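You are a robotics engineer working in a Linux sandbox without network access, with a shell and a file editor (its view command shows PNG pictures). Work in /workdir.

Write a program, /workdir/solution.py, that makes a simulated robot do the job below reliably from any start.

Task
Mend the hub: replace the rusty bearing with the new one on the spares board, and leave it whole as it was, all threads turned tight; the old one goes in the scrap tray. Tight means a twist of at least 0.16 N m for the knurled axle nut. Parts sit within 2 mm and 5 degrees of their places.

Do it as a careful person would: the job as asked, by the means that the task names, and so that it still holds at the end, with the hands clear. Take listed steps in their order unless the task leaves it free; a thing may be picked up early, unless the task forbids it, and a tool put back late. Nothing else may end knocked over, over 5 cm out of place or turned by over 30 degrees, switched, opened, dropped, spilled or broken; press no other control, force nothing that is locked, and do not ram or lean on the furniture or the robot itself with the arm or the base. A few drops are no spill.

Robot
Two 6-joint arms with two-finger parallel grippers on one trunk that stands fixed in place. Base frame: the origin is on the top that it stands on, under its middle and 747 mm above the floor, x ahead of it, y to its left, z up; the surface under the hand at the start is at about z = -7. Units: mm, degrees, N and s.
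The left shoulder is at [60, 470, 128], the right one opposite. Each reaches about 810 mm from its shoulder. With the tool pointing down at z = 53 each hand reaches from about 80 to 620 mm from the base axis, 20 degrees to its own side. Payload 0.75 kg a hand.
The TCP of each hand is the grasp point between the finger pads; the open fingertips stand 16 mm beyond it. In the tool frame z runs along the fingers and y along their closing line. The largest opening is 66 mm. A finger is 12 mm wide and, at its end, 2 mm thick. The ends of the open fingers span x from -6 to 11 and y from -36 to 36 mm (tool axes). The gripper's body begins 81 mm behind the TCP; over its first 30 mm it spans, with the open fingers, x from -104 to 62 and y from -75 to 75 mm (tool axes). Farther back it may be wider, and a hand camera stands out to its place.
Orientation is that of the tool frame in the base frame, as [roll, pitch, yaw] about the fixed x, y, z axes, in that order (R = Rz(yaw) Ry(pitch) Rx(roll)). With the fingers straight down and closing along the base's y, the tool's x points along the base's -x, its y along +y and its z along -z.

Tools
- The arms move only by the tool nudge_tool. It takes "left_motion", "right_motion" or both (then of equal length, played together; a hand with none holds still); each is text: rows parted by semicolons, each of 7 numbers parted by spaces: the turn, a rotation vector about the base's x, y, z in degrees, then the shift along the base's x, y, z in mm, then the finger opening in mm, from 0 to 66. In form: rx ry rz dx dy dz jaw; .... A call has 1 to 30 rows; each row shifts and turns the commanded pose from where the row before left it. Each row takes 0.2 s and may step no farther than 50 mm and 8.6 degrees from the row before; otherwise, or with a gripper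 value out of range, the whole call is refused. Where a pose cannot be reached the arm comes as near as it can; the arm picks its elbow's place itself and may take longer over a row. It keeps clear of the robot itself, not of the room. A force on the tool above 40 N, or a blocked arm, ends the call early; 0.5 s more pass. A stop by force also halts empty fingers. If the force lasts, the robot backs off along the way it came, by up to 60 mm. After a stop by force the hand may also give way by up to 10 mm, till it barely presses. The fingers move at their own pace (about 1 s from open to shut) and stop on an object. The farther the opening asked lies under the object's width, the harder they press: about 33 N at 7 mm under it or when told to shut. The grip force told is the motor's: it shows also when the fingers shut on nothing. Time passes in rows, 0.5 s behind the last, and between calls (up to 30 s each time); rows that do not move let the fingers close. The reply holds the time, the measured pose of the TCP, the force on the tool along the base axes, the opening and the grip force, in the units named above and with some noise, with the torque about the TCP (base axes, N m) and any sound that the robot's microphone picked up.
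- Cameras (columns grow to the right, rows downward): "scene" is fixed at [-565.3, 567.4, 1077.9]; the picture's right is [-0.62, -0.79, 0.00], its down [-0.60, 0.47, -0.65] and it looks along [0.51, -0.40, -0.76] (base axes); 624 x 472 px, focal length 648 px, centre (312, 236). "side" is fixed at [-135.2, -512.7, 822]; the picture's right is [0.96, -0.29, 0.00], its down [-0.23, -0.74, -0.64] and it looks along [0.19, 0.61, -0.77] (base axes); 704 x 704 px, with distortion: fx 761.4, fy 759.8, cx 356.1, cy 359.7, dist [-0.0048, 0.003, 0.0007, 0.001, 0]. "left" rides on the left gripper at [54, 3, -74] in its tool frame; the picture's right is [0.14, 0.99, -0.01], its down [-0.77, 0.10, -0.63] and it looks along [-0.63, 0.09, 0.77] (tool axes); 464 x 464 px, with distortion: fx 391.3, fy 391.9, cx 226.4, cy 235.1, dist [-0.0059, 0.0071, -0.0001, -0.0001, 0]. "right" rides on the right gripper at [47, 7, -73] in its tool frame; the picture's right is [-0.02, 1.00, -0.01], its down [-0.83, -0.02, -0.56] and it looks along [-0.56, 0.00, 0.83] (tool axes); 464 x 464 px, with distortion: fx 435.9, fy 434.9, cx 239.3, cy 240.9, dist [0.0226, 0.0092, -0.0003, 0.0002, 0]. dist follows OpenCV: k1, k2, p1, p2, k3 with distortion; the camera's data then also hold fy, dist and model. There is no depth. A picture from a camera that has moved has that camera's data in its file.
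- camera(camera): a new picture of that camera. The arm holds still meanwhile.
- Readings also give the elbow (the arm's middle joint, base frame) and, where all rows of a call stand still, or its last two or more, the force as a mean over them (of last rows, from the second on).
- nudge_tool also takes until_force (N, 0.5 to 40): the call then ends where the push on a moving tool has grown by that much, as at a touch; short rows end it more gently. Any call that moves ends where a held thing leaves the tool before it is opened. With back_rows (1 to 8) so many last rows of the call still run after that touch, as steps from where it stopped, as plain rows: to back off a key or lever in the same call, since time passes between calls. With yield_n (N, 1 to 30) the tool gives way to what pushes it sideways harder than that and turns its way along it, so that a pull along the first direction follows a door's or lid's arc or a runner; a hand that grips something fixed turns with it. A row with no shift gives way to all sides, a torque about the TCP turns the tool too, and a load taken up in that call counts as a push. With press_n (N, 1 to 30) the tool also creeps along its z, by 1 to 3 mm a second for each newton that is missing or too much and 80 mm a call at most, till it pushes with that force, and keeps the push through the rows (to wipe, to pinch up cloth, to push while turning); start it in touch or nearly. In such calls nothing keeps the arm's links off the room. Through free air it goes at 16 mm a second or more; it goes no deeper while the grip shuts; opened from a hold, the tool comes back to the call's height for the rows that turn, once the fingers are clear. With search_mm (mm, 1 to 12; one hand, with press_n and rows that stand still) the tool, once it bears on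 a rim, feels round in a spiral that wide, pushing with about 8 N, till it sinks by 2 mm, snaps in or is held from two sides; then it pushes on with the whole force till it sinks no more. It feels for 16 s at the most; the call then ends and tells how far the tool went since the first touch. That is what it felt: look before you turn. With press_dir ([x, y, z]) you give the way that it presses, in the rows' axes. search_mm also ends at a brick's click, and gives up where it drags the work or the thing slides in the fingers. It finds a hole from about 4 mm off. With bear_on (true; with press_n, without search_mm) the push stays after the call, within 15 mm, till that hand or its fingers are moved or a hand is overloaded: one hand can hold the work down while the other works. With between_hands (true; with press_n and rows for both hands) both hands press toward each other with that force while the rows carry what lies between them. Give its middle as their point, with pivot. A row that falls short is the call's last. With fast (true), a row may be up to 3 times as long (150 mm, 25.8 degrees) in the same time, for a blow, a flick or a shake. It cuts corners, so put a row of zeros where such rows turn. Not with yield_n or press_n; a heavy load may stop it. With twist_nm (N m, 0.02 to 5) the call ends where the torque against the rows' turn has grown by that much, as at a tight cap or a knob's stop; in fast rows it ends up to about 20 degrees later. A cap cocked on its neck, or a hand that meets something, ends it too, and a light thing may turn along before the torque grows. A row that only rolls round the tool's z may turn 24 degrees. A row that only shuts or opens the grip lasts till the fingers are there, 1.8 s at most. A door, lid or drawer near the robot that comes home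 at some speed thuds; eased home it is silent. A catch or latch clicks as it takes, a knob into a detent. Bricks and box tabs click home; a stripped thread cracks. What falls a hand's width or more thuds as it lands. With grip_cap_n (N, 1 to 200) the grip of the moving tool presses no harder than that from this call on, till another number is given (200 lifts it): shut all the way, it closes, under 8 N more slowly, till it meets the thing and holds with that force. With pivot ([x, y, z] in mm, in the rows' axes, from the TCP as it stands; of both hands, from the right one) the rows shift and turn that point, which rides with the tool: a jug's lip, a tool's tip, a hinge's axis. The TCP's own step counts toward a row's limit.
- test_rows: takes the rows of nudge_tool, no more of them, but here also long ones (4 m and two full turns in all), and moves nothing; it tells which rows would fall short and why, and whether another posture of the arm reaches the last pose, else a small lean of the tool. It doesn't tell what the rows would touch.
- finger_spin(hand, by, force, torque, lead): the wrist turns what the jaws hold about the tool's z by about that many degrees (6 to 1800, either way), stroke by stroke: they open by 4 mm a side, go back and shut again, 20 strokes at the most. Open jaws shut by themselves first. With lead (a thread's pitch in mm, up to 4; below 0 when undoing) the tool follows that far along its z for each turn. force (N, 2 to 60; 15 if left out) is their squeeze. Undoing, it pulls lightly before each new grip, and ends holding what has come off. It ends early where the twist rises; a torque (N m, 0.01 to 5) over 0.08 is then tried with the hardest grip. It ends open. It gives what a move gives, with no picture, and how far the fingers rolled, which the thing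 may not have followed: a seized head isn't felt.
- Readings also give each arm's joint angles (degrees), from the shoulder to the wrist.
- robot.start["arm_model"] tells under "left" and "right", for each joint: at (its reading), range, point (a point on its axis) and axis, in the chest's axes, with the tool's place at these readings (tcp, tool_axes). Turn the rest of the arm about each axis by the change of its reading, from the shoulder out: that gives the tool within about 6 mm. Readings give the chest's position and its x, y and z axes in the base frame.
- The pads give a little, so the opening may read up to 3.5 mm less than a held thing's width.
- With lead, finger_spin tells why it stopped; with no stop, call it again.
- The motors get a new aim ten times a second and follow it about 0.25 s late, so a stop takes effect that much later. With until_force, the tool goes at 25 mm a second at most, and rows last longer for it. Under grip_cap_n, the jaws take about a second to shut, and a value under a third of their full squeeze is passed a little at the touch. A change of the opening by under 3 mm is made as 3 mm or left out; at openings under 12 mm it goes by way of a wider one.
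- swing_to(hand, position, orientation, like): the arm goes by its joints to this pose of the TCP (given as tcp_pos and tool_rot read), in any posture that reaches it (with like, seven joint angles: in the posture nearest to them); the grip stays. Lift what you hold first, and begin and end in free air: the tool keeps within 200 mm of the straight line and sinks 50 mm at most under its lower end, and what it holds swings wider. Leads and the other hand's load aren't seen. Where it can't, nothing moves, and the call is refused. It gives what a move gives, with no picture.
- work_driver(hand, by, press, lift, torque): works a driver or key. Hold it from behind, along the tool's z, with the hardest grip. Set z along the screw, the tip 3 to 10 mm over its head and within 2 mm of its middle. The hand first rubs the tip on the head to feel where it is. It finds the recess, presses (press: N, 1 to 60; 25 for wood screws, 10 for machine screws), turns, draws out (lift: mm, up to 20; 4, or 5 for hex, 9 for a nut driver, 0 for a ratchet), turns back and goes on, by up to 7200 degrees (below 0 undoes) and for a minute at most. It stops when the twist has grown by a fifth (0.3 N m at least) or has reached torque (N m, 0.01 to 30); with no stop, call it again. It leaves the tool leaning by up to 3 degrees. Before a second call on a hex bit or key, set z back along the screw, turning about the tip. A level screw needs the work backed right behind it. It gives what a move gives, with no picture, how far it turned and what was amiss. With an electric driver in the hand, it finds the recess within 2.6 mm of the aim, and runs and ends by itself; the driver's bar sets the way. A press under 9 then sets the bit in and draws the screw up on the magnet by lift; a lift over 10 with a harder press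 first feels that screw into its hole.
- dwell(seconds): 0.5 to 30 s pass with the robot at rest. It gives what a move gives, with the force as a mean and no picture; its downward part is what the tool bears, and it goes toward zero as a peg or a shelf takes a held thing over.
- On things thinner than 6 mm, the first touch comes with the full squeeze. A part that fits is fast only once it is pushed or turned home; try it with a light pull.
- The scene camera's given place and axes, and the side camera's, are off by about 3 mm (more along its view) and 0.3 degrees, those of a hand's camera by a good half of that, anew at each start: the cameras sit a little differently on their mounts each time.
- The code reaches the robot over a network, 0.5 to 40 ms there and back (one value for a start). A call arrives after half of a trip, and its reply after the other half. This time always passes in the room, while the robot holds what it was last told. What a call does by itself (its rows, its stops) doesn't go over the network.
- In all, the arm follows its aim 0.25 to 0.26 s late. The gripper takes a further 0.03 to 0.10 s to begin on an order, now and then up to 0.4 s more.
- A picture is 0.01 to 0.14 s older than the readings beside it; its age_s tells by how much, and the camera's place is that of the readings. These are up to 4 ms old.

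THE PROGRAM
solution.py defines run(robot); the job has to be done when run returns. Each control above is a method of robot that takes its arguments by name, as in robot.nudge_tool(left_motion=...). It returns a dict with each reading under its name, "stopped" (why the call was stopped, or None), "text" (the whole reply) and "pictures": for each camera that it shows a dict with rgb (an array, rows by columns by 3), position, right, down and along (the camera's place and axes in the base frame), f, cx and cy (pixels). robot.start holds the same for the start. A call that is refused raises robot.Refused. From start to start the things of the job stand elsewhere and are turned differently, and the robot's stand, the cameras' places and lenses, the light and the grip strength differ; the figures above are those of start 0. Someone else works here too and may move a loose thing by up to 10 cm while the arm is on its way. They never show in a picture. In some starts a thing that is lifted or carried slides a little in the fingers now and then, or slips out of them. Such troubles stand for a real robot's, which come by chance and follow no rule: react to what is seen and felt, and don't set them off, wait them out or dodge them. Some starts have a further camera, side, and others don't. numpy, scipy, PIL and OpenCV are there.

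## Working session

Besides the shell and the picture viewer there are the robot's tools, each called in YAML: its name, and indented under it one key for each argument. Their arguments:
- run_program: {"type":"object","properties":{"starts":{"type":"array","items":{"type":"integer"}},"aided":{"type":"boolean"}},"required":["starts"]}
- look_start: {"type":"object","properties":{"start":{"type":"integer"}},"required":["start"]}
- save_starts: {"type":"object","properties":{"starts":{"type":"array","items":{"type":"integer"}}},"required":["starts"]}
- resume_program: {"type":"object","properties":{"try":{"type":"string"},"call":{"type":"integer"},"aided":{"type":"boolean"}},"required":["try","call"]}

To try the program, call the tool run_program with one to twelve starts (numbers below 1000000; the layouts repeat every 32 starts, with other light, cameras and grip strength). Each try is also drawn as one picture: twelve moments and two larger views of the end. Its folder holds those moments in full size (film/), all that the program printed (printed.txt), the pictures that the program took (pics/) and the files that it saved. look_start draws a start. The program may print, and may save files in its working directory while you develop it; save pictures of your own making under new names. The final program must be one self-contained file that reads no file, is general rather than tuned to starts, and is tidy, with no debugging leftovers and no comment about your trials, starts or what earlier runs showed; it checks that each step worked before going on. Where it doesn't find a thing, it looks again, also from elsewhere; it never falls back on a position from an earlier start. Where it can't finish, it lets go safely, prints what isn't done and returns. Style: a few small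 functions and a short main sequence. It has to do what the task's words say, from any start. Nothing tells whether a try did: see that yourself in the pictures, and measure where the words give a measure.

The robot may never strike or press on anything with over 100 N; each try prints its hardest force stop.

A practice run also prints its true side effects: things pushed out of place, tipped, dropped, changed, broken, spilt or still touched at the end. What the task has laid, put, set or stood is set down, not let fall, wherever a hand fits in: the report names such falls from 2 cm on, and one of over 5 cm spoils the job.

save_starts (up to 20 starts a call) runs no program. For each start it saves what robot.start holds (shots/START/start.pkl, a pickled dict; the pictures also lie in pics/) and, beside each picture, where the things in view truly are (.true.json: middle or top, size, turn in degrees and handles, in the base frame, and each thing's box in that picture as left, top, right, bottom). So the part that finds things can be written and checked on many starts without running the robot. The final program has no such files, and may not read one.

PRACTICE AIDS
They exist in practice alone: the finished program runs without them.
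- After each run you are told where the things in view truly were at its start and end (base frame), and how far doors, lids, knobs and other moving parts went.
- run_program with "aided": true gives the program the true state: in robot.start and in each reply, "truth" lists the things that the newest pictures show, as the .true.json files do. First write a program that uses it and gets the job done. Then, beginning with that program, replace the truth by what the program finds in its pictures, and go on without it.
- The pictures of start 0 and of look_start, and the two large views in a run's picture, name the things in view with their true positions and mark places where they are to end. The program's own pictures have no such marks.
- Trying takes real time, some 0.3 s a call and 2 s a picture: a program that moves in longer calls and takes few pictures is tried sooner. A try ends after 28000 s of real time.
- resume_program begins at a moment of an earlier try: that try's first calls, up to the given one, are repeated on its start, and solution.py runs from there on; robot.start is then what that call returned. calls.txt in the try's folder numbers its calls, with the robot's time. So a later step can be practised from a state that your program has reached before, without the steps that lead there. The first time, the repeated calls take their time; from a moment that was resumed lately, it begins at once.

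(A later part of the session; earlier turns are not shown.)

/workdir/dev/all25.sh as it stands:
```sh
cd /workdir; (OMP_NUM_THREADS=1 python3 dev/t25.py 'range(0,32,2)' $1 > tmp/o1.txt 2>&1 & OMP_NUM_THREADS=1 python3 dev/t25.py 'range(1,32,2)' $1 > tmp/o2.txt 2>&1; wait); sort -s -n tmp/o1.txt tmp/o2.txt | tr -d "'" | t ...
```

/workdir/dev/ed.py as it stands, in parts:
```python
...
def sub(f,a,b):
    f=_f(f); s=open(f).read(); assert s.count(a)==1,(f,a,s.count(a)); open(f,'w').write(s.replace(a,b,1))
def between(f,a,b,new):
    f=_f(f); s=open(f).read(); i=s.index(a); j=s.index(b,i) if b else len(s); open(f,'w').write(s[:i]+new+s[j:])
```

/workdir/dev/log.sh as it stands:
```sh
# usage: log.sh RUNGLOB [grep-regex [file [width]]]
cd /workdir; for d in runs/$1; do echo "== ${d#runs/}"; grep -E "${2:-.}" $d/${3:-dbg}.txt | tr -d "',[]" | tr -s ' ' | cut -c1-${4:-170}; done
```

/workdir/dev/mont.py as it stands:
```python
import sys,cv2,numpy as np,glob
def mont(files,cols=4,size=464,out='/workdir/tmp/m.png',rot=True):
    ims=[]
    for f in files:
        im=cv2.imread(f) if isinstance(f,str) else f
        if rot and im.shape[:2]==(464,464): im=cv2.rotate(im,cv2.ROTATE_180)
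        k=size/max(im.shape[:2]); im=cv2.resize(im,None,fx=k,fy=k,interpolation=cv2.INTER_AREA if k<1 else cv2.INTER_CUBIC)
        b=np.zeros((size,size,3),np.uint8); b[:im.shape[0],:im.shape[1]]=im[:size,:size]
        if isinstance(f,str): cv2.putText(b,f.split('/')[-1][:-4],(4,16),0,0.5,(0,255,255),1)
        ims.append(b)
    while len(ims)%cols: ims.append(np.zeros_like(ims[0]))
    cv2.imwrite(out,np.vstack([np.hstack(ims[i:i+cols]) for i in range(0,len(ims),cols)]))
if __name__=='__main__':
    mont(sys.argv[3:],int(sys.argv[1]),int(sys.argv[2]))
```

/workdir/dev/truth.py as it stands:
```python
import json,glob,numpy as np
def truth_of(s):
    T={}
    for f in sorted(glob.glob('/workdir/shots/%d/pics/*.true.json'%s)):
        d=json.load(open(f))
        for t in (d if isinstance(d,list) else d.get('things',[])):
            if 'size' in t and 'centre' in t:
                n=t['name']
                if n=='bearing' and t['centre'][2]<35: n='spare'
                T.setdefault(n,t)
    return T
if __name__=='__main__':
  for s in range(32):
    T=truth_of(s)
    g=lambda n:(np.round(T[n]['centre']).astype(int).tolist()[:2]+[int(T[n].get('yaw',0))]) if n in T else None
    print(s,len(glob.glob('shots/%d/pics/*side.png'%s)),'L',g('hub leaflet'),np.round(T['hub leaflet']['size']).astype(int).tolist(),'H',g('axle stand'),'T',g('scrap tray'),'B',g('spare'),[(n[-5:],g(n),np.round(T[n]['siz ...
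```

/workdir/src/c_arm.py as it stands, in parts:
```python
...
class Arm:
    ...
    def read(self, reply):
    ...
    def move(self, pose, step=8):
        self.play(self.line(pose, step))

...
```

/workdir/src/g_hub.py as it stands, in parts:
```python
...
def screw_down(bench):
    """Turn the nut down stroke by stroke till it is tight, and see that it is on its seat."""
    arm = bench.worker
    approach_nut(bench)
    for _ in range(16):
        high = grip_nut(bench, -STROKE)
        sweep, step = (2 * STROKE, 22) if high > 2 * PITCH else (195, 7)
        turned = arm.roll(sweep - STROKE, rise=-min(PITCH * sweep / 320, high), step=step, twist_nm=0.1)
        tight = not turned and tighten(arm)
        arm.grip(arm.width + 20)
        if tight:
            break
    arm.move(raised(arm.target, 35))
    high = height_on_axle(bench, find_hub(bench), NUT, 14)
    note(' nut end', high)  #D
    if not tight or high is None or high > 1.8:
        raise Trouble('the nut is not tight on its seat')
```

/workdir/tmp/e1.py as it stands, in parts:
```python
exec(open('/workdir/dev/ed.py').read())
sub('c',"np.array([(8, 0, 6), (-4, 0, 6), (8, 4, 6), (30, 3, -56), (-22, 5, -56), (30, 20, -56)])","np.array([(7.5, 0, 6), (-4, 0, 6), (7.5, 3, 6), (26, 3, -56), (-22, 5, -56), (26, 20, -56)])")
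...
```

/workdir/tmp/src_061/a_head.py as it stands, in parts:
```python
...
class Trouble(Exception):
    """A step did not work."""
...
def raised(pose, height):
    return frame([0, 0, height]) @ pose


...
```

```bash
cd /workdir; cat runs/0[56]*/dbg.txt | grep ' nut end' | awk '{printf "%.1f\n",$4}' | sort -n | uniq -c | tr '\n' ';'; echo; for p in 'new bearing' 'spacer tube' 'hub shell' 'dust cap' 'axle nut'; do echo -n "$p: "; cat runs/0[56]*/dbg.txt | grep " mounted $p" | awk '{printf "%.1f\n",$5}' | sort -n | uniq -c | awk '{printf "%s×%s ",$2,$1}'; echo; done; grep -h 'after press' runs/0[56]*/dbg.txt | awk '{printf "%.1f\n",$4}' | sort -n | uniq -c | awk '{printf "%s×%s ",$2,$1}'; bash dev/all25.sh | grep -E 'FAIL|Error'
```

```text
      1 -1.2;      2 -0.3;      2 -0.2;      3 -0.1;      1 0.0;      1 0.1;      2 0.2;      6 0.3;      5 0.4;      3 0.5;      6 0.6;      2 0.7;      5 0.8;      3 0.9;      2 1.0;      1 1.1;      2 1.2;      1 1.3;      1 1.4;
new bearing: -2.0×1 -1.4×1 -1.2×1 -1.0×1 -0.9×1 -0.8×2 -0.7×2 -0.6×1 -0.5×2 -0.4×1 -0.3×4 -0.2×5 -0.1×4 -0.0×1 0.0×1 0.2×1 0.3×4 0.4×4 0.5×1 0.6×2 0.7×2 0.8×1 0.9×4 1.0×2 1.2×1 
spacer tube: -2.2×1 -2.1×1 -1.9×1 -1.5×1 -1.4×1 -1.3×1 -1.2×2 -1.1×2 -1.0×2 -0.9×2 -0.8×2 -0.7×1 -0.6×1 -0.5×2 -0.4×1 -0.2×2 -0.0×1 0.0×1 0.1×3 0.2×1 0.4×1 0.5×2 
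hub shell: -0.3×1 -0.2×2 -0.1×2 -0.0×2 0.0×2 0.1×2 0.2×6 0.3×3 0.4×5 0.5×2 0.6×2 0.7×2 0.9×1 
dust cap: -1.9×1 -1.8×1 -1.4×1 -1.2×1 -1.1×1 -0.9×2 -0.8×3 -0.7×2 -0.6×1 -0.5×2 -0.4×2 -0.3×3 -0.2×3 -0.1×1 -0.0×2 0.0×1 0.1×5 0.2×6 0.3×5 0.4×1 0.5×1 0.6×2 1.0×1 1.7×1 
axle nut: -0.3×1 -0.2×1 -0.1×2 -0.0×2 0.0×1 0.1×3 0.2×1 0.3×2 0.4×2 0.5×6 0.6×3 0.7×6 0.8×9 0.9×2 1.0×2 1.1×2 1.2×3 1.4×1 
-7.4×1 -0.6×2 -0.5×2 -0.4×3 -0.3×3 -0.2×7 -0.1×5 -0.0×3 0.0×4 0.1×9 0.2×7 0.3×1 0.4×2 1.3×1 TypeError: unsupported operand type(s) for ** or pow(): list and int
TypeError: unsupported operand type(s) for ** or pow(): list and int
```

```bash
cd /workdir; cat dev/all25.sh; bash dev/all25.sh 2>&1 | tail -12; cat dev/sim.py | head -60
```

```text
cd /workdir; (OMP_NUM_THREADS=1 python3 dev/t25.py 'range(0,32,2)' $1 > tmp/o1.txt 2>&1 & OMP_NUM_THREADS=1 python3 dev/t25.py 'range(1,32,2)' $1 > tmp/o2.txt 2>&1; wait); sort -s -n tmp/o1.txt tmp/o2.txt | tr -d "'" | tr -s ' ' | sed -E 's/ [LR](axl|dus|hub|spa)\([^)]*\)//g' | cut -c1-230
 File "/workdir/src/e_find.py", line 170, in find
 for guess, distance in guesses(bench, part, spot() if part in bench.loose else None, 4):
 ~~~~~~~^^^^^^^^^^^^^^^^^^^^^^^^^^^^^^^^^^^^^^^^^^^^^^^^^^^^^^^^^
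 File "/workdir/src/e_find.py", line 45, in guesses
 yield from ((place, 120) for place in sightings(bench.overview(), part, height))
 ~~~~~~~~~^^^^^^^^^^^^^^^^^^^^^^^^^^^^^^^^
 File "/workdir/src/e_find.py", line 30, in sightings
 score = sum(colour_match(view, part, frame([0, 0, height]), 1, places) ** 2 for view in views)
 File "/workdir/src/e_find.py", line 30, in <genexpr>
 score = sum(colour_match(view, part, frame([0, 0, height]), 1, places) ** 2 for view in views)
 ~~~~~~~~~~~~~~~~~~~~~~~~~~~~~~~~~~~~~~~~~~~~~~~~~~~~~~~~~~~^^~~
TypeError: unsupported operand type(s) for ** or pow(): list and int
import sys,glob,pickle,time,os
sys.path.insert(0,'/workdir/dev')
for f in sorted(glob.glob('/workdir/src/[a-w]_*.py')): exec(compile(open(f).read(),f,'exec'))
from truth import truth_of
from mont import mont
np.set_printoptions(precision=1,suppress=True,linewidth=200)
def note(*a,**k): pass
shown=heard=note
class Fake:
    def __init__(s,n): s.start=pickle.load(open('/workdir/shots/%d/start.pkl'%n,'rb'))
    def camera(s,camera): return s.start
    Refused=KeyError
    def swing_to(s,**k): return s.start
def why(b,arm,path,obs,jaw):
    r=[b.clearance(arm,[j],obs,jaw,10) for j in path]; k=int(np.argmin(r)); j=path[k]; balls=arm.spheres(j,jaw)
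    apart=norm(balls[:,None,:3]-obs[:,:3],axis=2)-balls[:,3:]-obs[:,3]; i,o=np.unravel_index(apart.argmin(),apart.shape)
    x,y,z=apply(inv(b.leaflet),balls[:,:3]).T
    lf=np.max([0.9*(LEAFLET_LEAN*z-x)-8,x-LEAFLET_DEPTH,abs(y)-LEAFLET_WIDTH/2-20,z-LEAFLET_HEIGHT-5],axis=0)-balls[:,3]
    print('    why',arm.hand,'%d/%d'%(k,len(path)),round(r[k]),np.degrees(j).round(),arm.pose_at(j)[:3,3].round(),'ball',i,obs[o].round(),round(apart.min()),'wrist',round(norm(balls[7,:2]-arm.shoulder[:2])-110),'wall',round(abs(arm.shoulder[1])+108-(abs(balls[:,1])+balls[:,3]).max()),'leaf',round(lf.min()),np.round(r).astype(int))
def state(path,n=0):
    class U(pickle.Unpickler):
        def persistent_load(s,k): return Fake(n) if k=='robot' else globals().get(k,k)
    return U(open(path,'rb')).load()[0]
```

```bash
cd /workdir; cat dev/t25.py
```

```text
# whole job offline, geometry only.  usage: t25.py STARTS [seed to move the spare]
exec(open('/workdir/dev/sim.py').read()); exec('\n'.join(l for l in open('/workdir/src/z_main.py').read().split('\n') if not l.endswith('#D')))
def play(self,path,rest=0,**k):
    path=list(path)
    if path: self.goal=self.joints=path[-1]
    return True
Arm.play=play; Arm.anchor=lambda s:0; Arm.relax=lambda s:0; real_view=Arm.view
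def creep(s,pose,stride=1,force=4):
    f=sys._getframe(1).f_code.co_name; left=12 if f=='set_down' and stride==1 else 0; s.move(raised(pose,left)); return left
Arm.creep=creep
def note(*a,**k):
    if 'travel' in a[0] and a[5]<0 and LOG is not None:
        LOG.append('%d/%d'%(a[5],a[7])); L=sys._getframe(1).f_locals
        if os.environ.get('WHY'): why(L['self'],L['arm'],[L['arm'].goal]+L['best'][0],L['obstacles'],L['arm'].jaw)
    if a[0]==' set': LOG.append('%s%s(%d,%d)'%(sys._getframe(1).f_locals['arm'].hand[0].upper(),a[1][:3],*a[2][:2]))
Arm.holds=True; sees=sees_hub=lambda *a:True; check_load=twist_out=enter=press_home=screw_down=lambda *a:None; height_on_axle=lambda *a:0; spot_hub=lambda b,*a:(1,b.hub)
def find_hub(b): look(b,b.worker,b.on_axle(148),50)
def find_tray(b,arm): look(b,arm,b.loose[TRAY][:3,3],200); return b.loose[TRAY][:3,3]
def unscrew(b): grip_on_axle(b,NUT,(0,)); b.worker.roll(-160,30)
start_nut=slide_on; truth=lambda *a:0
def grip(s,j): s.jaw=j; s.width=29*b.size if j==15 else max(j,30); s.force=20
Arm.grip=grip
real_cm=colour_match
UP=(1,6,10,12,13,15,17,18,19,20,22,23,26,27,30)
for n in eval(sys.argv[1]):
    t0=time.time(); LOG=None; Arm.view=real_view; b=Bench(Fake(n)); v=b.overview(); T=truth_of(n); b.leaflet=find_leaflet(2*v+[a.view() for a in b.arms]); Arm.view=lambda *a,**k:None
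    b.hub=np.r_[T['axle stand']['centre'][:2],0]; b.size=T['axle stand']['size'][2]/148; b.worker=b.nearest(b.hub); b.helper=b.other(b.worker)
    colour_match=real_cm
    for part in (TRAY,BEARING): b.loose[part]=frame((sightings(v,part,4)+[np.array([100,250*np.sign(T['spares board']['centre'][1])*(-1 if part is TRAY else 1),0]) if 'spares board' in T else [100,-250,0]])[0])
    colour_match=lambda v,p,*a:[(p is RUSTY)==(n in UP)]
    for a in b.arms: b.rest(a)
    sp=b.loose[BEARING][:2,3].astype(int); LOG=[]; steps=[(remove,NUT),(remove,CAP),(inspect_bearings,),(mount,CAP),(mount,NUT)]
    try:
        while steps: steps[:1]=steps[0][0](b,*steps[0][1:]) or []
    except Trouble as e:
        import traceback; LOG.append('FAIL %s %s'%(e,[f.name for f in traceback.extract_tb(sys.exc_info()[2])[1:]]))
    print(n,b.hub[:2].astype(int),sp,*LOG,'%.0fs'%(time.time()-t0),flush=True)
```

```bash
cd /workdir; sed -i 's/(TRAY,BEARING)/(TRAY,SPARE)/; s/b.loose\[BEARING\]/b.loose[SPARE]/' dev/t25.py; cat > tmp/e2.py <<'EOF'
exec(open('/workdir/dev/ed.py').read())
between('g','        if tight:\n            break',None,'''        if tight:
            return arm.move(raised(arm.target, 35))
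    raise Trouble('the nut does not get tight')


''')
sub('g',"till it is tight, and see that it is on its seat.","till it is tight.")
EOF
python3 tmp/e2.py; tail -18 src/g_hub.py; bash dev/all25.sh | grep -E 'FAIL|Error'; python3 dev/build.py
```

```text
    let_go(arm, 35)


def screw_down(bench):
    """Turn the nut down stroke by stroke till it is tight."""
    arm = bench.worker
    approach_nut(bench)
    for _ in range(16):
        high = grip_nut(bench, -STROKE)
        sweep, step = (2 * STROKE, 22) if high > 2 * PITCH else (195, 7)
        turned = arm.roll(sweep - STROKE, rise=-min(PITCH * sweep / 320, high), step=step, twist_nm=0.1)
        tight = not turned and tighten(arm)
        arm.grip(arm.width + 20)
        if tight:
            return arm.move(raised(arm.target, 35))
    raise Trouble('the nut does not get tight')
```

run_program:
  starts: [204,205,207,209,210,211,212,214,215,218,219,222]
  aided: true

```text
start 204: the program ran to its end; ended at 1123 s after 880 calls; force stops 0; side effects: none; picture: runs/065_start204/film.png
truly, at the start (base frame, mm): axle stand middle [205.0, -134.0, 67.0], turned 95.0 degrees; hub shell middle [205.0, -134.0, 78.0], turned 95.0 degrees; bearing middle [103.0, 250.0, 9.0], turned -104.0 degrees; dust cap middle [205.0, -134.0, 120.0], turned 95.0 degrees; knurled axle nut middle [205.0, -134.0, 133.0], turned 95.0 degrees; rusty bearing middle [205.0, -134.0, 109.0], turned 95.0 degrees; scrap tray top [14.0, -218.0, 0.0], turned -108.0 degrees; spares board middle [123.0, 258.0, 0.0], turned 73.0 degrees
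truly, at the end (base frame, mm): axle stand middle [205.0, -134.0, 67.0], turned 95.0 degrees; hub shell middle [205.0, -134.0, 78.0], turned 85.0 degrees; bearing middle [205.0, -134.0, 109.0], turned 173.0 degrees; dust cap middle [205.0, -134.0, 120.0], turned 98.0 degrees; knurled axle nut middle [205.0, -134.0, 133.0], turned 150.0 degrees; rusty bearing middle [23.0, -229.0, 5.0], turned 137.0 degrees; scrap tray top [14.0, -218.0, 0.0], turned -108.0 degrees; spares board middle [124.0, 258.0, 0.0], turned 73.0 degrees
The hub is mended, and the rusty bearing is in the scrap tray.

start 205: the program ran to its end; ended at 903 s after 716 calls; force stops 0; side effects: none; picture: runs/065_start205/film.png
truly, at the start (base frame, mm): axle stand middle [132.0, 46.0, 72.0], turned -53.0 degrees; hub shell middle [132.0, 46.0, 84.0], turned -53.0 degrees; bearing middle [209.0, -228.0, 10.0], turned -138.0 degrees; dust cap middle [132.0, 46.0, 130.0], turned -53.0 degrees; knurled axle nut middle [132.0, 46.0, 146.0], turned 165.0 degrees; rusty bearing middle [132.0, 46.0, 118.0], turned -53.0 degrees; scrap tray top [144.0, 214.0, 0.0], turned 94.0 degrees; hub leaflet middle [494.0, 27.0, 129.0], turned -93.0 degrees; orange t-shirt middle [412.0, 505.0, 29.0], its own corners (two of the hem, then the upper outer ends) [[386.0, 587.0, -2.0], [415.0, 513.0, -2.0], [321.0, 444.0, -3.0], [478.0, 571.0, -3.0]], the middle of its top edge [396.0, 412.0, -2.0], 21% lying open; spares board middle [193.0, -223.0, 1.0], turned -77.0 degrees; scrap tray middle [144.0, 214.0, 7.0], turned -86.0 degrees
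truly, at the end (base frame, mm): axle stand middle [132.0, 46.0, 72.0], turned -53.0 degrees; hub shell middle [132.0, 46.0, 84.0], turned -53.0 degrees; bearing middle [132.0, 46.0, 118.0], turned -107.0 degrees; dust cap middle [132.0, 47.0, 130.0], turned -52.0 degrees; knurled axle nut middle [132.0, 46.0, 143.0], turned -25.0 degrees; rusty bearing middle [147.0, 213.0, 5.0], turned -73.0 degrees; scrap tray top [144.0, 214.0, 0.0], turned 94.0 degrees; orange t-shirt middle [412.0, 505.0, 29.0], its own corners (two of the hem, then the upper outer ends) [[386.0, 587.0, -2.0], [415.0, 513.0, -2.0], [321.0, 444.0, -3.0], [478.0, 571.0, -3.0]], the middle of its top edge [396.0, 412.0, -2.0], 21% lying open; spares board middle [197.0, -224.0, 1.0], turned -78.0 degrees; scrap tray middle [144.0, 214.0, 7.0], turned -86.0 degrees
The hub is mended, and the rusty bearing is in the scrap tray.

start 207: the program ran to its end; ended at 906 s after 695 calls; force stops 0; side effects: none; picture: runs/065_start207/film.png
truly, at the start (base frame, mm): axle stand middle [158.0, 18.0, 78.0], turned -106.0 degrees; hub shell middle [158.0, 18.0, 90.0], turned -106.0 degrees; bearing middle [180.0, -187.0, 5.0], turned -122.0 degrees; dust cap middle [158.0, 18.0, 137.0], turned -106.0 degrees; knurled axle nut middle [158.0, 18.0, 153.0], turned -31.0 degrees; rusty bearing middle [158.0, 18.0, 125.0], turned -106.0 degrees; scrap tray top [219.0, 226.0, 3.0], turned 37.0 degrees; hub leaflet middle [479.0, -57.0, 132.0], turned -103.0 degrees; scrap tray middle [219.0, 226.0, 10.0], turned -143.0 degrees; spares board middle [241.0, -286.0, 3.0], turned -94.0 degrees; orange t-shirt middle [487.0, 486.0, 32.0], its own corners (two of the hem, then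 the upper outer ends) [[474.0, 571.0, 1.0], [492.0, 494.0, 1.0], [388.0, 439.0, 0.0], [562.0, 541.0, 0.0]], the middle of its top edge [458.0, 396.0, 1.0], 21% lying open
truly, at the end (base frame, mm): axle stand middle [158.0, 18.0, 78.0], turned -106.0 degrees; hub shell middle [158.0, 18.0, 90.0], turned -123.0 degrees; bearing middle [158.0, 18.0, 125.0], turned -134.0 degrees; dust cap middle [158.0, 18.0, 137.0], turned -110.0 degrees; knurled axle nut middle [158.0, 18.0, 150.0], turned -25.0 degrees; rusty bearing middle [225.0, 229.0, 9.0], turned -108.0 degrees; scrap tray top [219.0, 226.0, 3.0], turned 37.0 degrees; orange t-shirt middle [487.0, 486.0, 32.0], its own corners (two of the hem, then the upper outer ends) [[474.0, 571.0, 1.0], [492.0, 494.0, 1.0], [388.0, 439.0, 0.0], [562.0, 541.0, 0.0]], the middle of its top edge [458.0, 396.0, 1.0], 21% lying open; spares board middle [241.0, -286.0, 3.0], turned -94.0 degrees; scrap tray middle [219.0, 226.0, 10.0], turned -143.0 degrees
The hub is mended, and the rusty bearing is in the scrap tray.

start 209: the program ran to its end; ended at 891 s after 693 calls; force stops 0; side effects: none; picture: runs/065_start209/film.png
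truly, at the start (base frame, mm): axle stand middle [69.0, -148.0, 70.0], turned -99.0 degrees; hub shell middle [69.0, -148.0, 81.0], turned -99.0 degrees; bearing middle [181.0, -376.0, 11.0], turned -157.0 degrees; dust cap middle [69.0, -148.0, 123.0], turned -99.0 degrees; knurled axle nut middle [69.0, -148.0, 138.0], turned 126.0 degrees; rusty bearing middle [69.0, -148.0, 112.0], turned -99.0 degrees; scrap tray top [193.0, 142.0, 3.0], turned 77.0 degrees; orange t-shirt middle [488.0, 369.0, 32.0], its own corners (two of the hem, then the upper outer ends) [[483.0, 456.0, 1.0], [493.0, 377.0, 1.0], [385.0, 333.0, 0.0], [568.0, 418.0, 0.0]], the middle of its top edge [450.0, 283.0, 1.0], 21% lying open; spares board middle [156.0, -331.0, 3.0], turned -106.0 degrees; hub leaflet middle [463.0, -96.0, 132.0], turned -104.0 degrees
truly, at the end (base frame, mm): axle stand middle [70.0, -149.0, 70.0], turned -100.0 degrees; bearing middle [70.0, -149.0, 50.0], turned -96.0 degrees; hub shell middle [71.0, -149.0, 81.0], turned -95.0 degrees; bearing middle [70.0, -149.0, 112.0], turned -91.0 degrees; dust cap middle [70.0, -149.0, 123.0], turned -101.0 degrees; knurled axle nut middle [70.0, -149.0, 135.0], turned 124.0 degrees; rusty bearing middle [202.0, 143.0, 8.0], turned 60.0 degrees; scrap tray top [193.0, 142.0, 3.0], turned 77.0 degrees; orange t-shirt middle [488.0, 369.0, 32.0], its own corners (two of the hem, then the upper outer ends) [[483.0, 456.0, 1.0], [493.0, 377.0, 1.0], [385.0, 333.0, 0.0], [568.0, 418.0, 0.0]], the middle of its top edge [450.0, 283.0, 1.0], 21% lying open; spares board middle [156.0, -330.0, 3.0], turned -106.0 degrees; hub leaflet middle [463.0, -96.0, 132.0], turned -104.0 degrees; scrap tray middle [193.0, 142.0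, 10.0], turned -103.0 degrees
The hub is mended, and the rusty bearing is in the scrap tray.

start 210: the program ran to its end; ended at 1011 s after 769 calls; force stops 0; side effects: none; picture: runs/065_start210/film.png
truly, at the start (base frame, mm): axle stand middle [142.0, -26.0, 75.0], turned -19.0 degrees; hub shell middle [142.0, -26.0, 87.0], turned -19.0 degrees; bearing middle [90.0, -344.0, 4.0], turned -6.0 degrees; dust cap middle [142.0, -26.0, 133.0], turned -19.0 degrees; knurled axle nut middle [142.0, -26.0, 146.0], turned -19.0 degrees; rusty bearing middle [142.0, -26.0, 121.0], turned -19.0 degrees; scrap tray top [176.0, 177.0, 2.0], turned 75.0 degrees; hub leaflet middle [425.0, -151.0, 131.0], turned -96.0 degrees; orange t-shirt middle [516.0, 343.0, 31.0], its own corners (two of the hem, then the upper outer ends) [[517.0, 430.0, 0.0], [522.0, 350.0, 0.0], [411.0, 314.0, 0.0], [599.0, 386.0, 0.0]], the middle of its top edge [473.0, 260.0, 1.0], 21% lying open; spares board middle [151.0, -310.0, 2.0], turned -112.0 degrees
truly, at the end (base frame, mm): axle stand middle [142.0, -27.0, 75.0], turned -19.0 degrees; hub shell middle [142.0, -27.0, 87.0], turned -16.0 degrees; bearing middle [142.0, -27.0, 121.0], turned 2.0 degrees; dust cap middle [142.0, -27.0, 133.0], turned -20.0 degrees; knurled axle nut middle [142.0, -27.0, 146.0], turned -48.0 degrees; rusty bearing middle [185.0, 178.0, 8.0], turned 80.0 degrees; scrap tray top [176.0, 177.0, 2.0], turned 75.0 degrees; orange t-shirt middle [516.0, 343.0, 31.0], its own corners (two of the hem, then the upper outer ends) [[517.0, 430.0, 0.0], [522.0, 350.0, 0.0], [411.0, 314.0, 0.0], [599.0, 386.0, 0.0]], the middle of its top edge [473.0, 260.0, 1.0], 21%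 lying open; hub leaflet middle [425.0, -151.0, 131.0], turned -96.0 degrees; spares board middle [158.0, -309.0, 2.0], turned -112.0 degrees; scrap tray middle [176.0, 177.0, 9.0], turned -105.0 degrees
The hub is mended, and the rusty bearing is in the scrap tray.

start 211: the program ran to its end; ended at 888 s after 712 calls; force stops 0; side effects: none; picture: runs/065_start211/film.png
truly, at the start (base frame, mm): axle stand middle [150.0, -143.0, 69.0], turned -24.0 degrees; hub shell middle [150.0, -143.0, 81.0], turned -24.0 degrees; bearing middle [259.0, -283.0, 7.0], turned 98.0 degrees; dust cap middle [150.0, -143.0, 126.0], turned -24.0 degrees; knurled axle nut middle [150.0, -143.0, 140.0], turned -97.0 degrees; rusty bearing middle [150.0, -143.0, 114.0], turned -24.0 degrees; scrap tray top [50.0, 178.0, -2.0], turned 76.0 degrees; orange t-shirt middle [317.0, 489.0, 27.0], its own corners (two of the hem, then the upper outer ends) [[285.0, 570.0, -4.0], [319.0, 498.0, -4.0], [230.0, 422.0, -5.0], [377.0, 560.0, -5.0]], the middle of its top edge [308.0, 396.0, -4.0], 21% lying open; spares board middle [222.0, -294.0, -2.0], turned -38.0 degrees; hub leaflet middle [430.0, -25.0, 127.0], turned -90.0 degrees
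truly, at the end (base frame, mm): axle stand middle [150.0, -142.0, 69.0], turned -24.0 degrees; bearing middle [150.0, -142.0, 48.0], turned -16.0 degrees; hub shell middle [150.0, -142.0, 81.0], turned -14.0 degrees; bearing middle [150.0, -142.0, 114.0], turned 128.0 degrees; dust cap middle [150.0, -142.0, 126.0], turned -26.0 degrees; knurled axle nut middle [150.0, -142.0, 139.0], turned -92.0 degrees; rusty bearing middle [63.0, 170.0, 3.0], turned -138.0 degrees; scrap tray top [50.0, 178.0, -2.0], turned 76.0 degrees; orange t-shirt middle [317.0, 489.0, 27.0], its own corners (two of the hem, then the upper outer ends) [[285.0, 570.0, -4.0], [319.0, 498.0, -4.0], [230.0, 422.0, -5.0], [377.0, 560.0, -5.0]], the middle of its top edge [308.0, 396.0, -4.0], 21% lying open; spares board middle [222.0, -294.0, -2.0], turned -38.0 degrees
The hub is mended, and the rusty bearing is in the scrap tray.

start 212: the program ran to its end; ended at 1019 s after 812 calls; force stops 0; side effects: none; picture: runs/065_start212/film.png
truly, at the start (base frame, mm): axle stand middle [166.0, -60.0, 64.0], turned -156.0 degrees; hub shell middle [166.0, -60.0, 75.0], turned -156.0 degrees; bearing middle [118.0, -245.0, 5.0], turned 7.0 degrees; dust cap middle [166.0, -60.0, 117.0], turned -156.0 degrees; knurled axle nut middle [166.0, -60.0, 132.0], turned -87.0 degrees; rusty bearing middle [166.0, -60.0, 106.0], turned -156.0 degrees; scrap tray top [174.0, 237.0, -4.0], turned 70.0 degrees; hub leaflet middle [421.0, -71.0, 125.0], turned -103.0 degrees; spares board middle [108.0, -242.0, -4.0], turned -89.0 degrees; scrap tray middle [174.0, 237.0, 3.0], turned -110.0 degrees
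truly, at the end (base frame, mm): axle stand middle [168.0, -61.0, 64.0], turned -158.0 degrees; hub shell middle [168.0, -61.0, 75.0], turned -149.0 degrees; bearing middle [168.0, -61.0, 106.0], turned 5.0 degrees; dust cap middle [168.0, -62.0, 117.0], turned -147.0 degrees; knurled axle nut middle [168.0, -61.0, 130.0], turned 111.0 degrees; rusty bearing middle [189.0, 231.0, 1.0], turned -137.0 degrees; scrap tray top [174.0, 237.0, -4.0], turned 70.0 degrees; orange t-shirt middle [478.0, 419.0, 25.0], its own corners (two of the hem, then the upper outer ends) [[478.0, 506.0, -6.0], [484.0, 427.0, -6.0], [373.0, 389.0, -7.0], [561.0, 463.0, -7.0]], the middle of its top edge [436.0, 336.0, -6.0], 21% lying open; scrap tray middle [174.0, 237.0, 3.0], turned -110.0 degrees; spares board middle [108.0, -242.0, -4.0], turned -89.0 degrees; hub leaflet middle [421.0, -71.0, 125.0], turned -103.0 degrees
The hub is mended, and the rusty bearing is in the scrap tray.

start 214: the program ran to its end; ended at 994 s after 751 calls; force stops 0; side effects: none; picture: runs/065_start214/film.png
truly, at the start (base frame, mm): axle stand middle [139.0, -29.0, 65.0], turned -69.0 degrees; hub shell middle [139.0, -29.0, 76.0], turned -69.0 degrees; bearing middle [108.0, -203.0, 5.0], turned -136.0 degrees; dust cap middle [139.0, -29.0, 120.0], turned -69.0 degrees; knurled axle nut middle [139.0, -29.0, 135.0], turned 154.0 degrees; rusty bearing middle [139.0, -29.0, 109.0], turned -69.0 degrees; scrap tray top [10.0, 292.0, -3.0], turned 87.0 degrees; hub leaflet middle [407.0, 96.0, 125.0], turned -73.0 degrees; spares board middle [129.0, -226.0, -3.0], turned -103.0 degrees; scrap tray middle [10.0, 292.0, 3.0], turned -93.0 degrees
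truly, at the end (base frame, mm): axle stand middle [143.0, -30.0, 65.0], turned -72.0 degrees; hub shell middle [143.0, -30.0, 77.0], turned -62.0 degrees; bearing middle [143.0, -30.0, 109.0], turned -138.0 degrees; dust cap middle [142.0, -31.0, 120.0], turned -70.0 degrees; knurled axle nut middle [143.0, -30.0, 133.0], turned 39.0 degrees; rusty bearing middle [11.0, 288.0, 2.0], turned -169.0 degrees; scrap tray top [10.0, 292.0, -3.0], turned 87.0 degrees; orange t-shirt middle [291.0, 549.0, 25.0], its own corners (two of the hem, then the upper outer ends) [[259.0, 629.0, -6.0], [293.0, 558.0, -6.0], [205.0, 481.0, -6.0], [352.0, 620.0, -6.0]], the middle of its top edge [282.0, 455.0, -5.0], 21% lying open; hub leaflet middle [407.0, 96.0, 125.0], turned -73.0 degrees; spares board middle [129.0, -226.0, -3.0], turned -102.0 degrees
The hub is mended, and the rusty bearing is in the scrap tray.

start 215: the program ran to its end; ended at 1023 s after 802 calls; force stops 0; side effects: none; picture: runs/065_start215/film.png
truly, at the start (base frame, mm): axle stand middle [180.0, 53.0, 72.0], turned -103.0 degrees; hub shell middle [180.0, 53.0, 83.0], turned -103.0 degrees; bearing middle [81.0, -230.0, 9.0], turned -107.0 degrees; dust cap middle [180.0, 53.0, 129.0], turned -103.0 degrees; knurled axle nut middle [180.0, 53.0, 142.0], turned -103.0 degrees; rusty bearing middle [180.0, 53.0, 117.0], turned -103.0 degrees; scrap tray top [124.0, 203.0, 0.0], turned 84.0 degrees; hub leaflet middle [430.0, -61.0, 129.0], turned -88.0 degrees; scrap tray middle [124.0, 203.0, 7.0], turned -96.0 degrees; spares board middle [91.0, -259.0, 0.0], turned -74.0 degrees; orange t-shirt middle [495.0, 435.0, 29.0], its own corners (two of the hem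, then the upper outer ends) [[495.0, 522.0, -2.0], [501.0, 443.0, -2.0], [390.0, 404.0, -2.0], [577.0, 479.0, -2.0]], the middle of its top edge [453.0, 351.0, -1.0], 21% lying open
truly, at the end (base frame, mm): axle stand middle [180.0, 53.0, 72.0], turned -103.0 degrees; hub shell middle [180.0, 53.0, 83.0], turned -106.0 degrees; bearing middle [180.0, 54.0, 117.0], turned -2.0 degrees; dust cap middle [180.0, 53.0, 129.0], turned -128.0 degrees; knurled axle nut middle [180.0, 53.0, 142.0], turned -106.0 degrees; rusty bearing middle [120.0, 205.0, 5.0], turned -125.0 degrees; scrap tray top [124.0, 203.0, 0.0], turned 84.0 degrees; orange t-shirt middle [495.0, 435.0, 29.0], its own corners (two of the hem, then the upper outer ends) [[495.0, 522.0, -2.0], [501.0, 443.0, -2.0], [390.0, 404.0, -2.0], [577.0, 479.0, -2.0]], the middle of its top edge [453.0, 351.0, -1.0], 21% lying open; spares board middle [91.0, -259.0, 0.0], turned -74.0 degrees; scrap tray middle [124.0, 203.0, 7.0], turned -96.0 degrees; hub leaflet middle [430.0, -61.0, 129.0], turned -88.0 degrees
The hub is mended, and the rusty bearing is in the scrap tray.

start 218: the program ran to its end; ended at 970 s after 754 calls; force stops 0; side effects: none; picture: runs/065_start218/film.png
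truly, at the start (base frame, mm): axle stand middle [236.0, 90.0, 74.0], turned -40.0 degrees; hub shell middle [236.0, 90.0, 87.0], turned -40.0 degrees; bearing middle [206.0, -296.0, 7.0], turned 21.0 degrees; dust cap middle [236.0, 90.0, 135.0], turned -40.0 degrees; knurled axle nut middle [236.0, 90.0, 150.0], turned 124.0 degrees; rusty bearing middle [236.0, 90.0, 123.0], turned -40.0 degrees; scrap tray top [162.0, 250.0, -2.0], turned 108.0 degrees; hub leaflet middle [461.0, 39.0, 127.0], turned -94.0 degrees; scrap tray middle [162.0, 250.0, 5.0], turned -72.0 degrees; spares board middle [217.0, -279.0, -2.0], turned -67.0 degrees; orange t-shirt middle [413.0, 478.0, 26.0], its own corners (two of the hem, then the upper outer ends) [[391.0, 561.0, -4.0], [416.0, 486.0, -4.0], [318.0, 422.0, -5.0], [482.0, 540.0, -5.0]], the middle of its top edge [392.0, 386.0, -4.0], 21% lying open
truly, at the end (base frame, mm): axle stand middle [236.0, 90.0, 74.0], turned -40.0 degrees; hub shell middle [236.0, 90.0, 87.0], turned -40.0 degrees; bearing middle [236.0, 90.0, 123.0], turned 79.0 degrees; dust cap middle [235.0, 90.0, 135.0], turned -44.0 degrees; knurled axle nut middle [236.0, 90.0, 149.0], turned 164.0 degrees; rusty bearing middle [164.0, 251.0, 3.0], turned -40.0 degrees; scrap tray top [162.0, 250.0, -2.0], turned 108.0 degrees; orange t-shirt middle [413.0, 478.0, 26.0], its own corners (two of the hem, then the upper outer ends) [[391.0, 561.0, -4.0], [416.0, 486.0, -4.0], [318.0, 422.0, -5.0], [482.0, 540.0, -5.0]], the middle of its top edge [392.0, 386.0, -4.0], 21% lying open; spares board middle [217.0, -279.0, -2.0], turned -67.0 degrees; scrap tray middle [162.0, 250.0, 5.0], turned -72.0 degrees
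The hub is mended, and the rusty bearing is in the scrap tray.

start 219: the program ran to its end; ended at 1008 s after 773 calls; force stops 0; side effects: none; picture: runs/065_start219/film.png
truly, at the start (base frame, mm): axle stand middle [191.0, 0.0, 61.0], turned -109.0 degrees; hub shell middle [191.0, 0.0, 71.0], turned -109.0 degrees; bearing middle [213.0, -192.0, 0.0], turned 22.0 degrees; dust cap middle [191.0, 0.0, 113.0], turned -109.0 degrees; knurled axle nut middle [191.0, 0.0, 126.0], turned -109.0 degrees; rusty bearing middle [191.0, 0.0, 103.0], turned -109.0 degrees; scrap tray top [86.0, 216.0, -5.0], turned 113.0 degrees; hub leaflet middle [401.0, 117.0, 123.0], turned -71.0 degrees; spares board middle [205.0, -241.0, -6.0], turned -112.0 degrees; scrap tray middle [86.0, 216.0, 2.0], turned -67.0 degrees; orange t-shirt middle [330.0, 524.0, 23.0], its own corners (two of the hem, then the upper outer ends) [[304.0, 606.0, -8.0], [333.0, 532.0, -8.0], [239.0, 463.0, -8.0], [396.0, 590.0, -8.0]], the middle of its top edge [314.0, 431.0, -7.0], 21% lying open
truly, at the end (base frame, mm): axle stand middle [190.0, 0.0, 61.0], turned -110.0 degrees; hub shell middle [190.0, 0.0, 72.0], turned -111.0 degrees; bearing middle [190.0, 0.0, 103.0], turned 53.0 degrees; dust cap middle [190.0, 0.0, 113.0], turned -105.0 degrees; knurled axle nut middle [190.0, 0.0, 126.0], turned 149.0 degrees; rusty bearing middle [83.0, 211.0, -1.0], turned -136.0 degrees; scrap tray top [86.0, 216.0, -5.0], turned 113.0 degrees; orange t-shirt middle [330.0, 524.0, 23.0], its own corners (two of the hem, then the upper outer ends) [[304.0, 606.0, -8.0], [333.0, 532.0, -8.0], [239.0, 463.0, -8.0], [396.0, 590.0, -8.0]], the middle of its top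 edge [314.0, 431.0, -7.0], 21% lying open; spares board middle [205.0, -241.0, -6.0], turned -112.0 degrees; hub leaflet middle [401.0, 117.0, 123.0], turned -71.0 degrees
The hub is mended, and the rusty bearing is in the scrap tray.

start 222: the program ran to its end; ended at 987 s after 768 calls; force stops 0; side effects: none; picture: runs/065_start222/film.png
truly, at the start (base frame, mm): axle stand middle [104.0, 110.0, 76.0], turned -94.0 degrees; hub shell middle [104.0, 110.0, 89.0], turned -94.0 degrees; bearing middle [110.0, -240.0, 8.0], turned -99.0 degrees; dust cap middle [104.0, 110.0, 137.0], turned -94.0 degrees; knurled axle nut middle [104.0, 110.0, 151.0], turned -94.0 degrees; rusty bearing middle [104.0, 110.0, 124.0], turned -94.0 degrees; scrap tray top [179.0, 278.0, -1.0], turned 103.0 degrees; scrap tray middle [179.0, 278.0, 6.0], turned -77.0 degrees; orange t-shirt middle [466.0, 463.0, 28.0], its own corners (two of the hem, then the upper outer ends) [[460.0, 550.0, -3.0], [470.0, 471.0, -3.0], [363.0, 426.0, -3.0], [545.0, 512.0, -3.0]], the middle of its top edge [428.0, 377.0, -2.0], 21% lying open; spares board middle [127.0, -239.0, -1.0], turned -82.0 degrees
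truly, at the end (base frame, mm): axle stand middle [104.0, 110.0, 76.0], turned -94.0 degrees; hub shell middle [104.0, 110.0, 89.0], turned -97.0 degrees; bearing middle [104.0, 110.0, 124.0], turned -90.0 degrees; dust cap middle [104.0, 110.0, 137.0], turned -90.0 degrees; knurled axle nut middle [104.0, 110.0, 151.0], turned 171.0 degrees; rusty bearing middle [187.0, 265.0, 5.0], turned -37.0 degrees; scrap tray top [179.0, 278.0, -1.0], turned 103.0 degrees; orange t-shirt middle [466.0, 463.0, 28.0], its own corners (two of the hem, then the upper outer ends) [[460.0, 550.0, -3.0], [470.0, 471.0, -3.0], [363.0, 426.0, -3.0], [545.0, 512.0, -3.0]], the middle of its top edge [428.0, 377.0, -2.0], 21% lying open; scrap tray middle [179.0, 278.0, 6.0], turned -77.0 degrees; spares board middle [130.0, -239.0, -1.0], turned -82.0 degrees
The hub is mended, and the rusty bearing is in the scrap tray.
```

```bash
cd /workdir; bash dev/log.sh '065*' 'TROUB|!|Error|travel|mounted axle' dbg 200 | grep -v 'torque grew' | cut -c1-200; for d in runs/065*; do echo -n "$(basename $d): "; grep ' enter ' $d/dbg.txt | awk '{n=$3" "$4; c[n]++} END {for (k in c) if (c[k]>1) printf "%s=%d  ", k, c[k]; print ""}'; done
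```

```text
== 065_start204
474/618 TROUBLE the scrap tray is not to be seen | remove:1619 scrap:1256 find_tray:941
872/1115 mounted axle nut 0.6231349918512876 (axle st 205 -134 67 0) (knurled 205 -134 133 0)
== 065_start205
708/894 mounted axle nut 0.595061701426971 (axle st 132 46 72 0) (knurled 132 46 143 0)
== 065_start207
687/896 mounted axle nut 0.4447867649793409 (axle st 158 18 78 0) (knurled 158 18 150 0)
== 065_start209
685/883 mounted axle nut 1.2008211702700464 (axle st 70 -149 70 0) (knurled 70 -149 135 0)
== 065_start210
387/523 TROUBLE the fingers do not get round the new bearing | mount:1626 slide_on:1389 over_axle:1355 fetch:1232 pick_up:1129 grasp:1064
392/529 ! anchor refused
394/530 ! right "right hand out of reach approached as far as the arm can: row 1 (row 1: the arm would meet the robots body; short by 3.0 mm and 0.0 degrees)" 89.72 -348.76 51.84 0.3 -3.0 -5.6
394/530 TROUBLE the right arm was stopped on its way | mount:1626 slide_on:1389 over_axle:1353 find_hub:820 look:766 travel:732 follow:503 play:492
395/531 ! anchor refused
759/1001 mounted axle nut 0.5342224875757609 (axle st 142 -27 75 0) (knurled 142 -27 146 0)
== 065_start211
704/880 mounted axle nut 0.4371342142833896 (axle st 150 -142 69 0) (knurled 150 -142 139 0)
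== 065_start212
804/1010 mounted axle nut 0.34894502572427655 (axle st 168 -61 64 0) (knurled 168 -61 130 0)
== 065_start214
743/984 mounted axle nut 0.5171228823799936 (axle st 143 -30 65 0) (knurled 143 -30 133 0)
== 065_start215
546/702 TROUBLE the fingers missed the dust cap | mount:1626 slide_on:1389 over_axle:1355 fetch:1232 pick_up:1129 grasp:1068
794/1014 mounted axle nut -0.02679586998402783 (axle st 180 53 72 0) (knurled 180 53 142 0)
== 065_start218
746/962 mounted axle nut 0.2480574284069803 (axle st 236 90 74 0) (knurled 236 90 149 0)
== 065_start219
210/278 TROUBLE the fingers do not get round the nut | remove:1618 take_off:1336 unscrew:1467 grip_nut:1435
765/998 mounted axle nut 0.3878730757904094 (axle st 190 0 61 0) (knurled 190 0 126 0)
== 065_start222
760/978 mounted axle nut 0.19033092139545715 (axle st 104 110 76 0) (knurled 104 110 151 0)
065_start204: 
065_start205: 
065_start207: 
065_start209: 
065_start210: 
065_start211: 
065_start212: 
065_start214: 
065_start215: 
065_start218: 
065_start219: 
065_start222: 
```

```bash
cd /workdir; f(){ grep -n -B$2 -A$3 'TROUBLE' runs/065_start$1/all.txt | head -$4 | tr -d "'" | tr -s ' ' | cut -d- -f2- | cut -c1-220; echo; }; grep -E 'tray|TROUBLE' runs/065_start204/all.txt | tr -s ' ' | cut -c1-120 | head -30; f 210 8 0 9; f 215 9 14 24; f 219 14 10 25
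```

```text
353/445 tray [ 20. -215. 0.] 28.284271247461902
356/448 tray [ 19.13 -228.35 0. ] 33.94112549695428
359/450 tray [ 21.07 -235.2 0. ] 35.77708763999664
362/453 tray [ 20. -215. 0.] 28.284271247461902
365/456 tray [ 20.7 -227.13 0. ] 34.17601498127012
369/465 tray [ 24. -233.65 0. ] 36.87817782917155
376/478 tray [ 15. -220. 0.] 28.284271247461902
379/480 tray [ 16. -231.45 0. ] 33.94112549695428
382/483 tray [ 20. -236.4 0. ] 34.17601498127012
385/486 tray [ -35. -215. 0.] 25.298221281347036
388/489 tray [ -18.82 -217.88 0. ] 36.87817782917155
392/497 tray [ -8.25 -219.75 0. ] 36.87817782917155
396/506 tray [ 40. -265. 0.] 20.0
399/508 tray [ 47.33 -254.67 0. ] 20.0
402/510 tray [ 47.38 -254.15 0. ] 20.0
405/513 tray [ 10. -260. 0.] 25.298221281347036
408/515 tray [ 23.67 -245.67 0. ] 28.284271247461902
411/517 tray [ 33.76 -239.2 0. ] 31.240998703626616
414/521 tray [ 10. -130. 0.] 5.656854249492381
417/525 tray [ 140. -260. 0.] 0.0
420/528 tray [ 140. -130. 0.] 0.0
424/540 tray [ 10. -390. 0.] 0.0
429/558 tray [ 140. -390. 0.] 0.0
432/566 tray [10. 0. 0.] 0.0
435/568 tray [140. 0. 0.] 0.0
438/573 tray [ 270. -260. 0.] 0.0
441/576 tray [ 270. -130. 0.] 0.0
444/581 tray [ 270. -390. 0.] 0.0
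447/587 tray [270. 0. 0.] 0.0
450/592 tray [ 10. 130. 0.] 0.0
374/497 STEP mount new bearing [(axle st, 142, -26, 75, 0), (bearing, 90, -344, 4, 0), (rusty b, 185, 178, 8, 0)]
374/497 travel right [129.68 -51.57 194.92] [79. 24. 66. 4. 90. 2.] room 25 ends 31 12
377/502 see hub hub shell [138.31 -27.72 55.43] [-0.6 -0. ] 0.72 p45
377/502 travel right [ 56.99 -307.89 60.33] [100. -9. 132. -5. 69. 152.] room 19 ends 19 23
380/508 see loose new bearing [ 91.77 -347.58 -1.1 ] [-0.4 0.5] 0.89 scores [0.89 0.89 0.89] p46
380/508 travel right [ 84.7 -323.02 49.61] [ 89. 5. 127. -4. 78. 171.] room 12 ends 12 8
383/515 see loose new bearing [ 90.79 -347.65 -0.91] [-0.3 0.3] 0.9 scores [0.9 0.89 0.9 ] p47
387/523 creep 1 11.9/6 8.0/6 6.9/12 aim 3.5 [-0.44 0.25] trim [ 0.2 -0.1 0.1 0.1 -0. -0. ]
181:387/523 TROUBLE the fingers do not get round the new bearing | mount:1626 slide_on:1389 over_axle:1355 fetch:1232 pick_up:1129 grasp:1064

527/680 STEP mount dust cap [(axle st, 180, 53, 72, 0), (dust ca, 286, 228, 3, 0)]
527/680 travel left [168.07 78.7 191.16] [-73. 21. 72. -3. 88. 2.] room 45 ends 45 3
530/683 see hub hub shell [176.84 54.32 53.84] [-0.1 0.2] 0.68 p56
530/683 travel left [258.42 252.35 73.33] [-46. 6. 113. -3. 61. 2.] room 27 ends 45 12
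533/687 see loose dust cap [284.4 228.38 -1.58] [-0.1 -0. ] 0.86 scores [0.86 0.86 0.86] p57
533/687 travel left [264.31 260.91 71.96] [-44. 6. 114. -3. 61. 19.] room 58 ends 58 5
536/690 see loose dust cap [284.28 228.59 -1.55] [-0.1 -0. ] 0.85 scores [0.85 0.85 0.85] p58
544/700 creep 1 11.5/5 7.8/6 5.4/4 4.2/4 2.4/5 1.4/5 -1.0/4 aim 0.2 [-0.79 0.82] trim [ 0.2 -0. 0.1 -0.3 -0.3 0.2]
546/702 grasp dust cap 0.0 25.9 f -3.0 [-1.08 0.34 8.05]
227:546/702 TROUBLE the fingers missed the dust cap | mount:1626 slide_on:1389 over_axle:1355 fetch:1232 pick_up:1129 grasp:1068
553/709 STEP mount dust cap [(axle st, 180, 53, 72, 0), (dust ca, 214, 273, 3, 0)]
553/709 travel left [162.29 75.73 191.16] [-74. 21. 72. -3. 88. -14.] room 25 ends 32 15
556/714 see hub hub shell [176.79 54.26 53.71] [-0.1 0.3] 0.7 p59
556/714 travel left [252.9 245.57 73.33] [-48. 7. 113. -3. 61. -15.] room 28 ends 45 12
559/718 see loose dust cap [284.42 135.18 -18.25] [0. 0.] 0.37 scores [0. 0. 0.] p60
559/718 travel left [208.08 269.84 159.37] [-52. -8. 110. -3. 79. -19.] room 27 ends 27 7
562/724 see loose dust cap [212.87 273.52 -1.52] [-0.1 0. ] 0.85 scores [0.85 0.85 0.85] p61
562/724 travel left [172.36 268.86 81.93] [-59. -6. 124. -3. 63. -61.] room 27 ends 27 8
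565/728 see loose dust cap [213.06 274.66 -1.96] [-0.1 0. ] 0.87 scores [0.87 0.87 0.87] p62
565/728 travel left [180.98 295.68 71.51] [-54. -9. 129. -3. 61. -16.] room 23 ends 23 9
568/732 see loose dust cap [213.07 274.23 -1.84] [-0.1 -0. ] 0.88 scores [0.88 0.88 0.88] p63
577/742 creep 1 12.3/6 8.2/6 5.1/7 3.8/7 2.5/6 1.7/5 0.8/6 -0.5/6 aim -1.1 [-0. 0.22] trim [-0.3 -0. 0. 0.1 -0.1 -0.4]
579/744 grasp dust cap 19.1 32.9 f 0.4 [-1.07 -0.62 7.9 ]
580/744 see hand dust cap [213.66 274.82 -2.36] [-0.6 -0.2] 0.75 scores [0.75 0.69 0.42 0.59] slid [ 0.17 0.59 0.27 -0.34 -0.27 -0. ] free [ 0.18 0.6 0.25 -0.45 -0.33 -0. ] p64

153/214 see axle axle nut [190.2 -1.4 133.99] [-0. 0.] 0.74 lift 6.36 p28
160/221 creep 1 10.3/3 5.5/4 2.9/-4 3.3/0 0.7/-3 0.7/3 -0.2/5 aim -1.3 [ 0.29 -0.81] trim [-0.1 0.2 -0.3 -0.1 0.1 -0.2]
162/223 nut 6.4 [190.19 -1.38] [-0.85 0.13 6.3 ] 24.3 19.2 [(axle st, 191, 0, 61, 0), (knurled, 191, 0, 131, 0)]
178/240 creep -1 4.0/-0 4.0/-0 4.0/1 4.0/5 4.0/-0 4.0/4 4.0/7 4.0/-0 4.0/-0 4.0/2 3.9/9 4.0/0 4.0/4 4.0/7 3.8/12 aim -9.7 [0.02 0.8 ] trim [ 0. -0.9 1.4 -0.1 -1.7 -0.1]
178/240 pull left 3.8
184/248 see hub hub shell [190.95 -1.63 50.51] [-0.3 0.1] 0.64 p29
184/248 see axle axle nut [190.46 -1.45 135.4 ] [-0. 0.] 0.76 lift 7.77 p29
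192/256 creep 1 10.3/3 5.3/0 3.8/2 3.0/4 2.9/4 2.8/0 1.1/5 -0.4/5 aim -1.8 [ 0.04 -0.37] trim [ 0. 0.4 -0.6 -0.1 0.5 -0.1]
194/258 nut 7.8 [190.45 -1.44] [0.02 0.08 6.09] 24.4 19.2 [(axle st, 191, 0, 61, 0), (knurled, 191, 0, 133, 0)]
200/266 creep -1 4.0/6 3.9/8 3.9/5 3.7/12 2.4/18 aim 0.3 [-0.08 1.85] trim [ 0.1 0.1 -0.1 -0.2 -0.1 -0.1]
200/266 pull left 2.4
206/274 see hub hub shell [191.08 -1.46 50.45] [-0.3 0. ] 0.63 p30
206/274 see axle axle nut [190.65 -1.38 137.05] [-0. 0.] 0.75 lift 9.42 p30
210/278 creep 1 10.0/-2 9.9/4 5.6/-1 5.1/5 aim 1.3 [0.47 0.23] trim [-0.1 0.2 -0.3 -0.1 0.2 -0.1]
102:210/278 TROUBLE the fingers do not get round the nut | remove:1618 take_off:1336 unscrew:1467 grip_nut:1435
214/281 STEP remove axle nut [(axle st, 191, 0, 61, 0), (knurled, 191, 0, 134, 0)]
214/281 travel left [178.73 22.36 180.24] [-76. 33. 57. 2. 89. -13.] room 17 ends 17 30
218/289 see hub hub shell [190.86 -1.21 50.57] [-0.2 0. ] 0.66 p31
222/294 see hub hub shell [190.85 -1.51 50.5 ] [-0.2 -0.1] 0.63 p32
222/294 see axle axle nut [190.51 -1.67 137.42] [-0. 0.] 0.75 lift 9.79 p32
230/302 creep 1 20.7/5 17.5/5 13.7/4 8.2/5 6.1/4 2.8/5 1.7/5 -1.0/4 aim 4.2 [-0.33 -0. ] trim [-0.2 -0.4 0.7 0.1 -0.7 -0.3]
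232/304 nut 9.8 [190.49 -1.64] [-0.42 0.54 5.18] 24.3 19.0 [(axle st, 191, 0, 61, 0), (knurled, 191, 0, 134, 0)]
242/317 creep -1 3.9/12 3.9/9 3.8/12 3.7/14 aim 0.9 [-0. 0.27] trim [ 0.1 0. -0. -0. 0. 0.1]
242/317 pull left 3.7
248/325 see hub hub shell [190.9 -1.41 50.68] [-0.3 0. ] 0.64 p33
```

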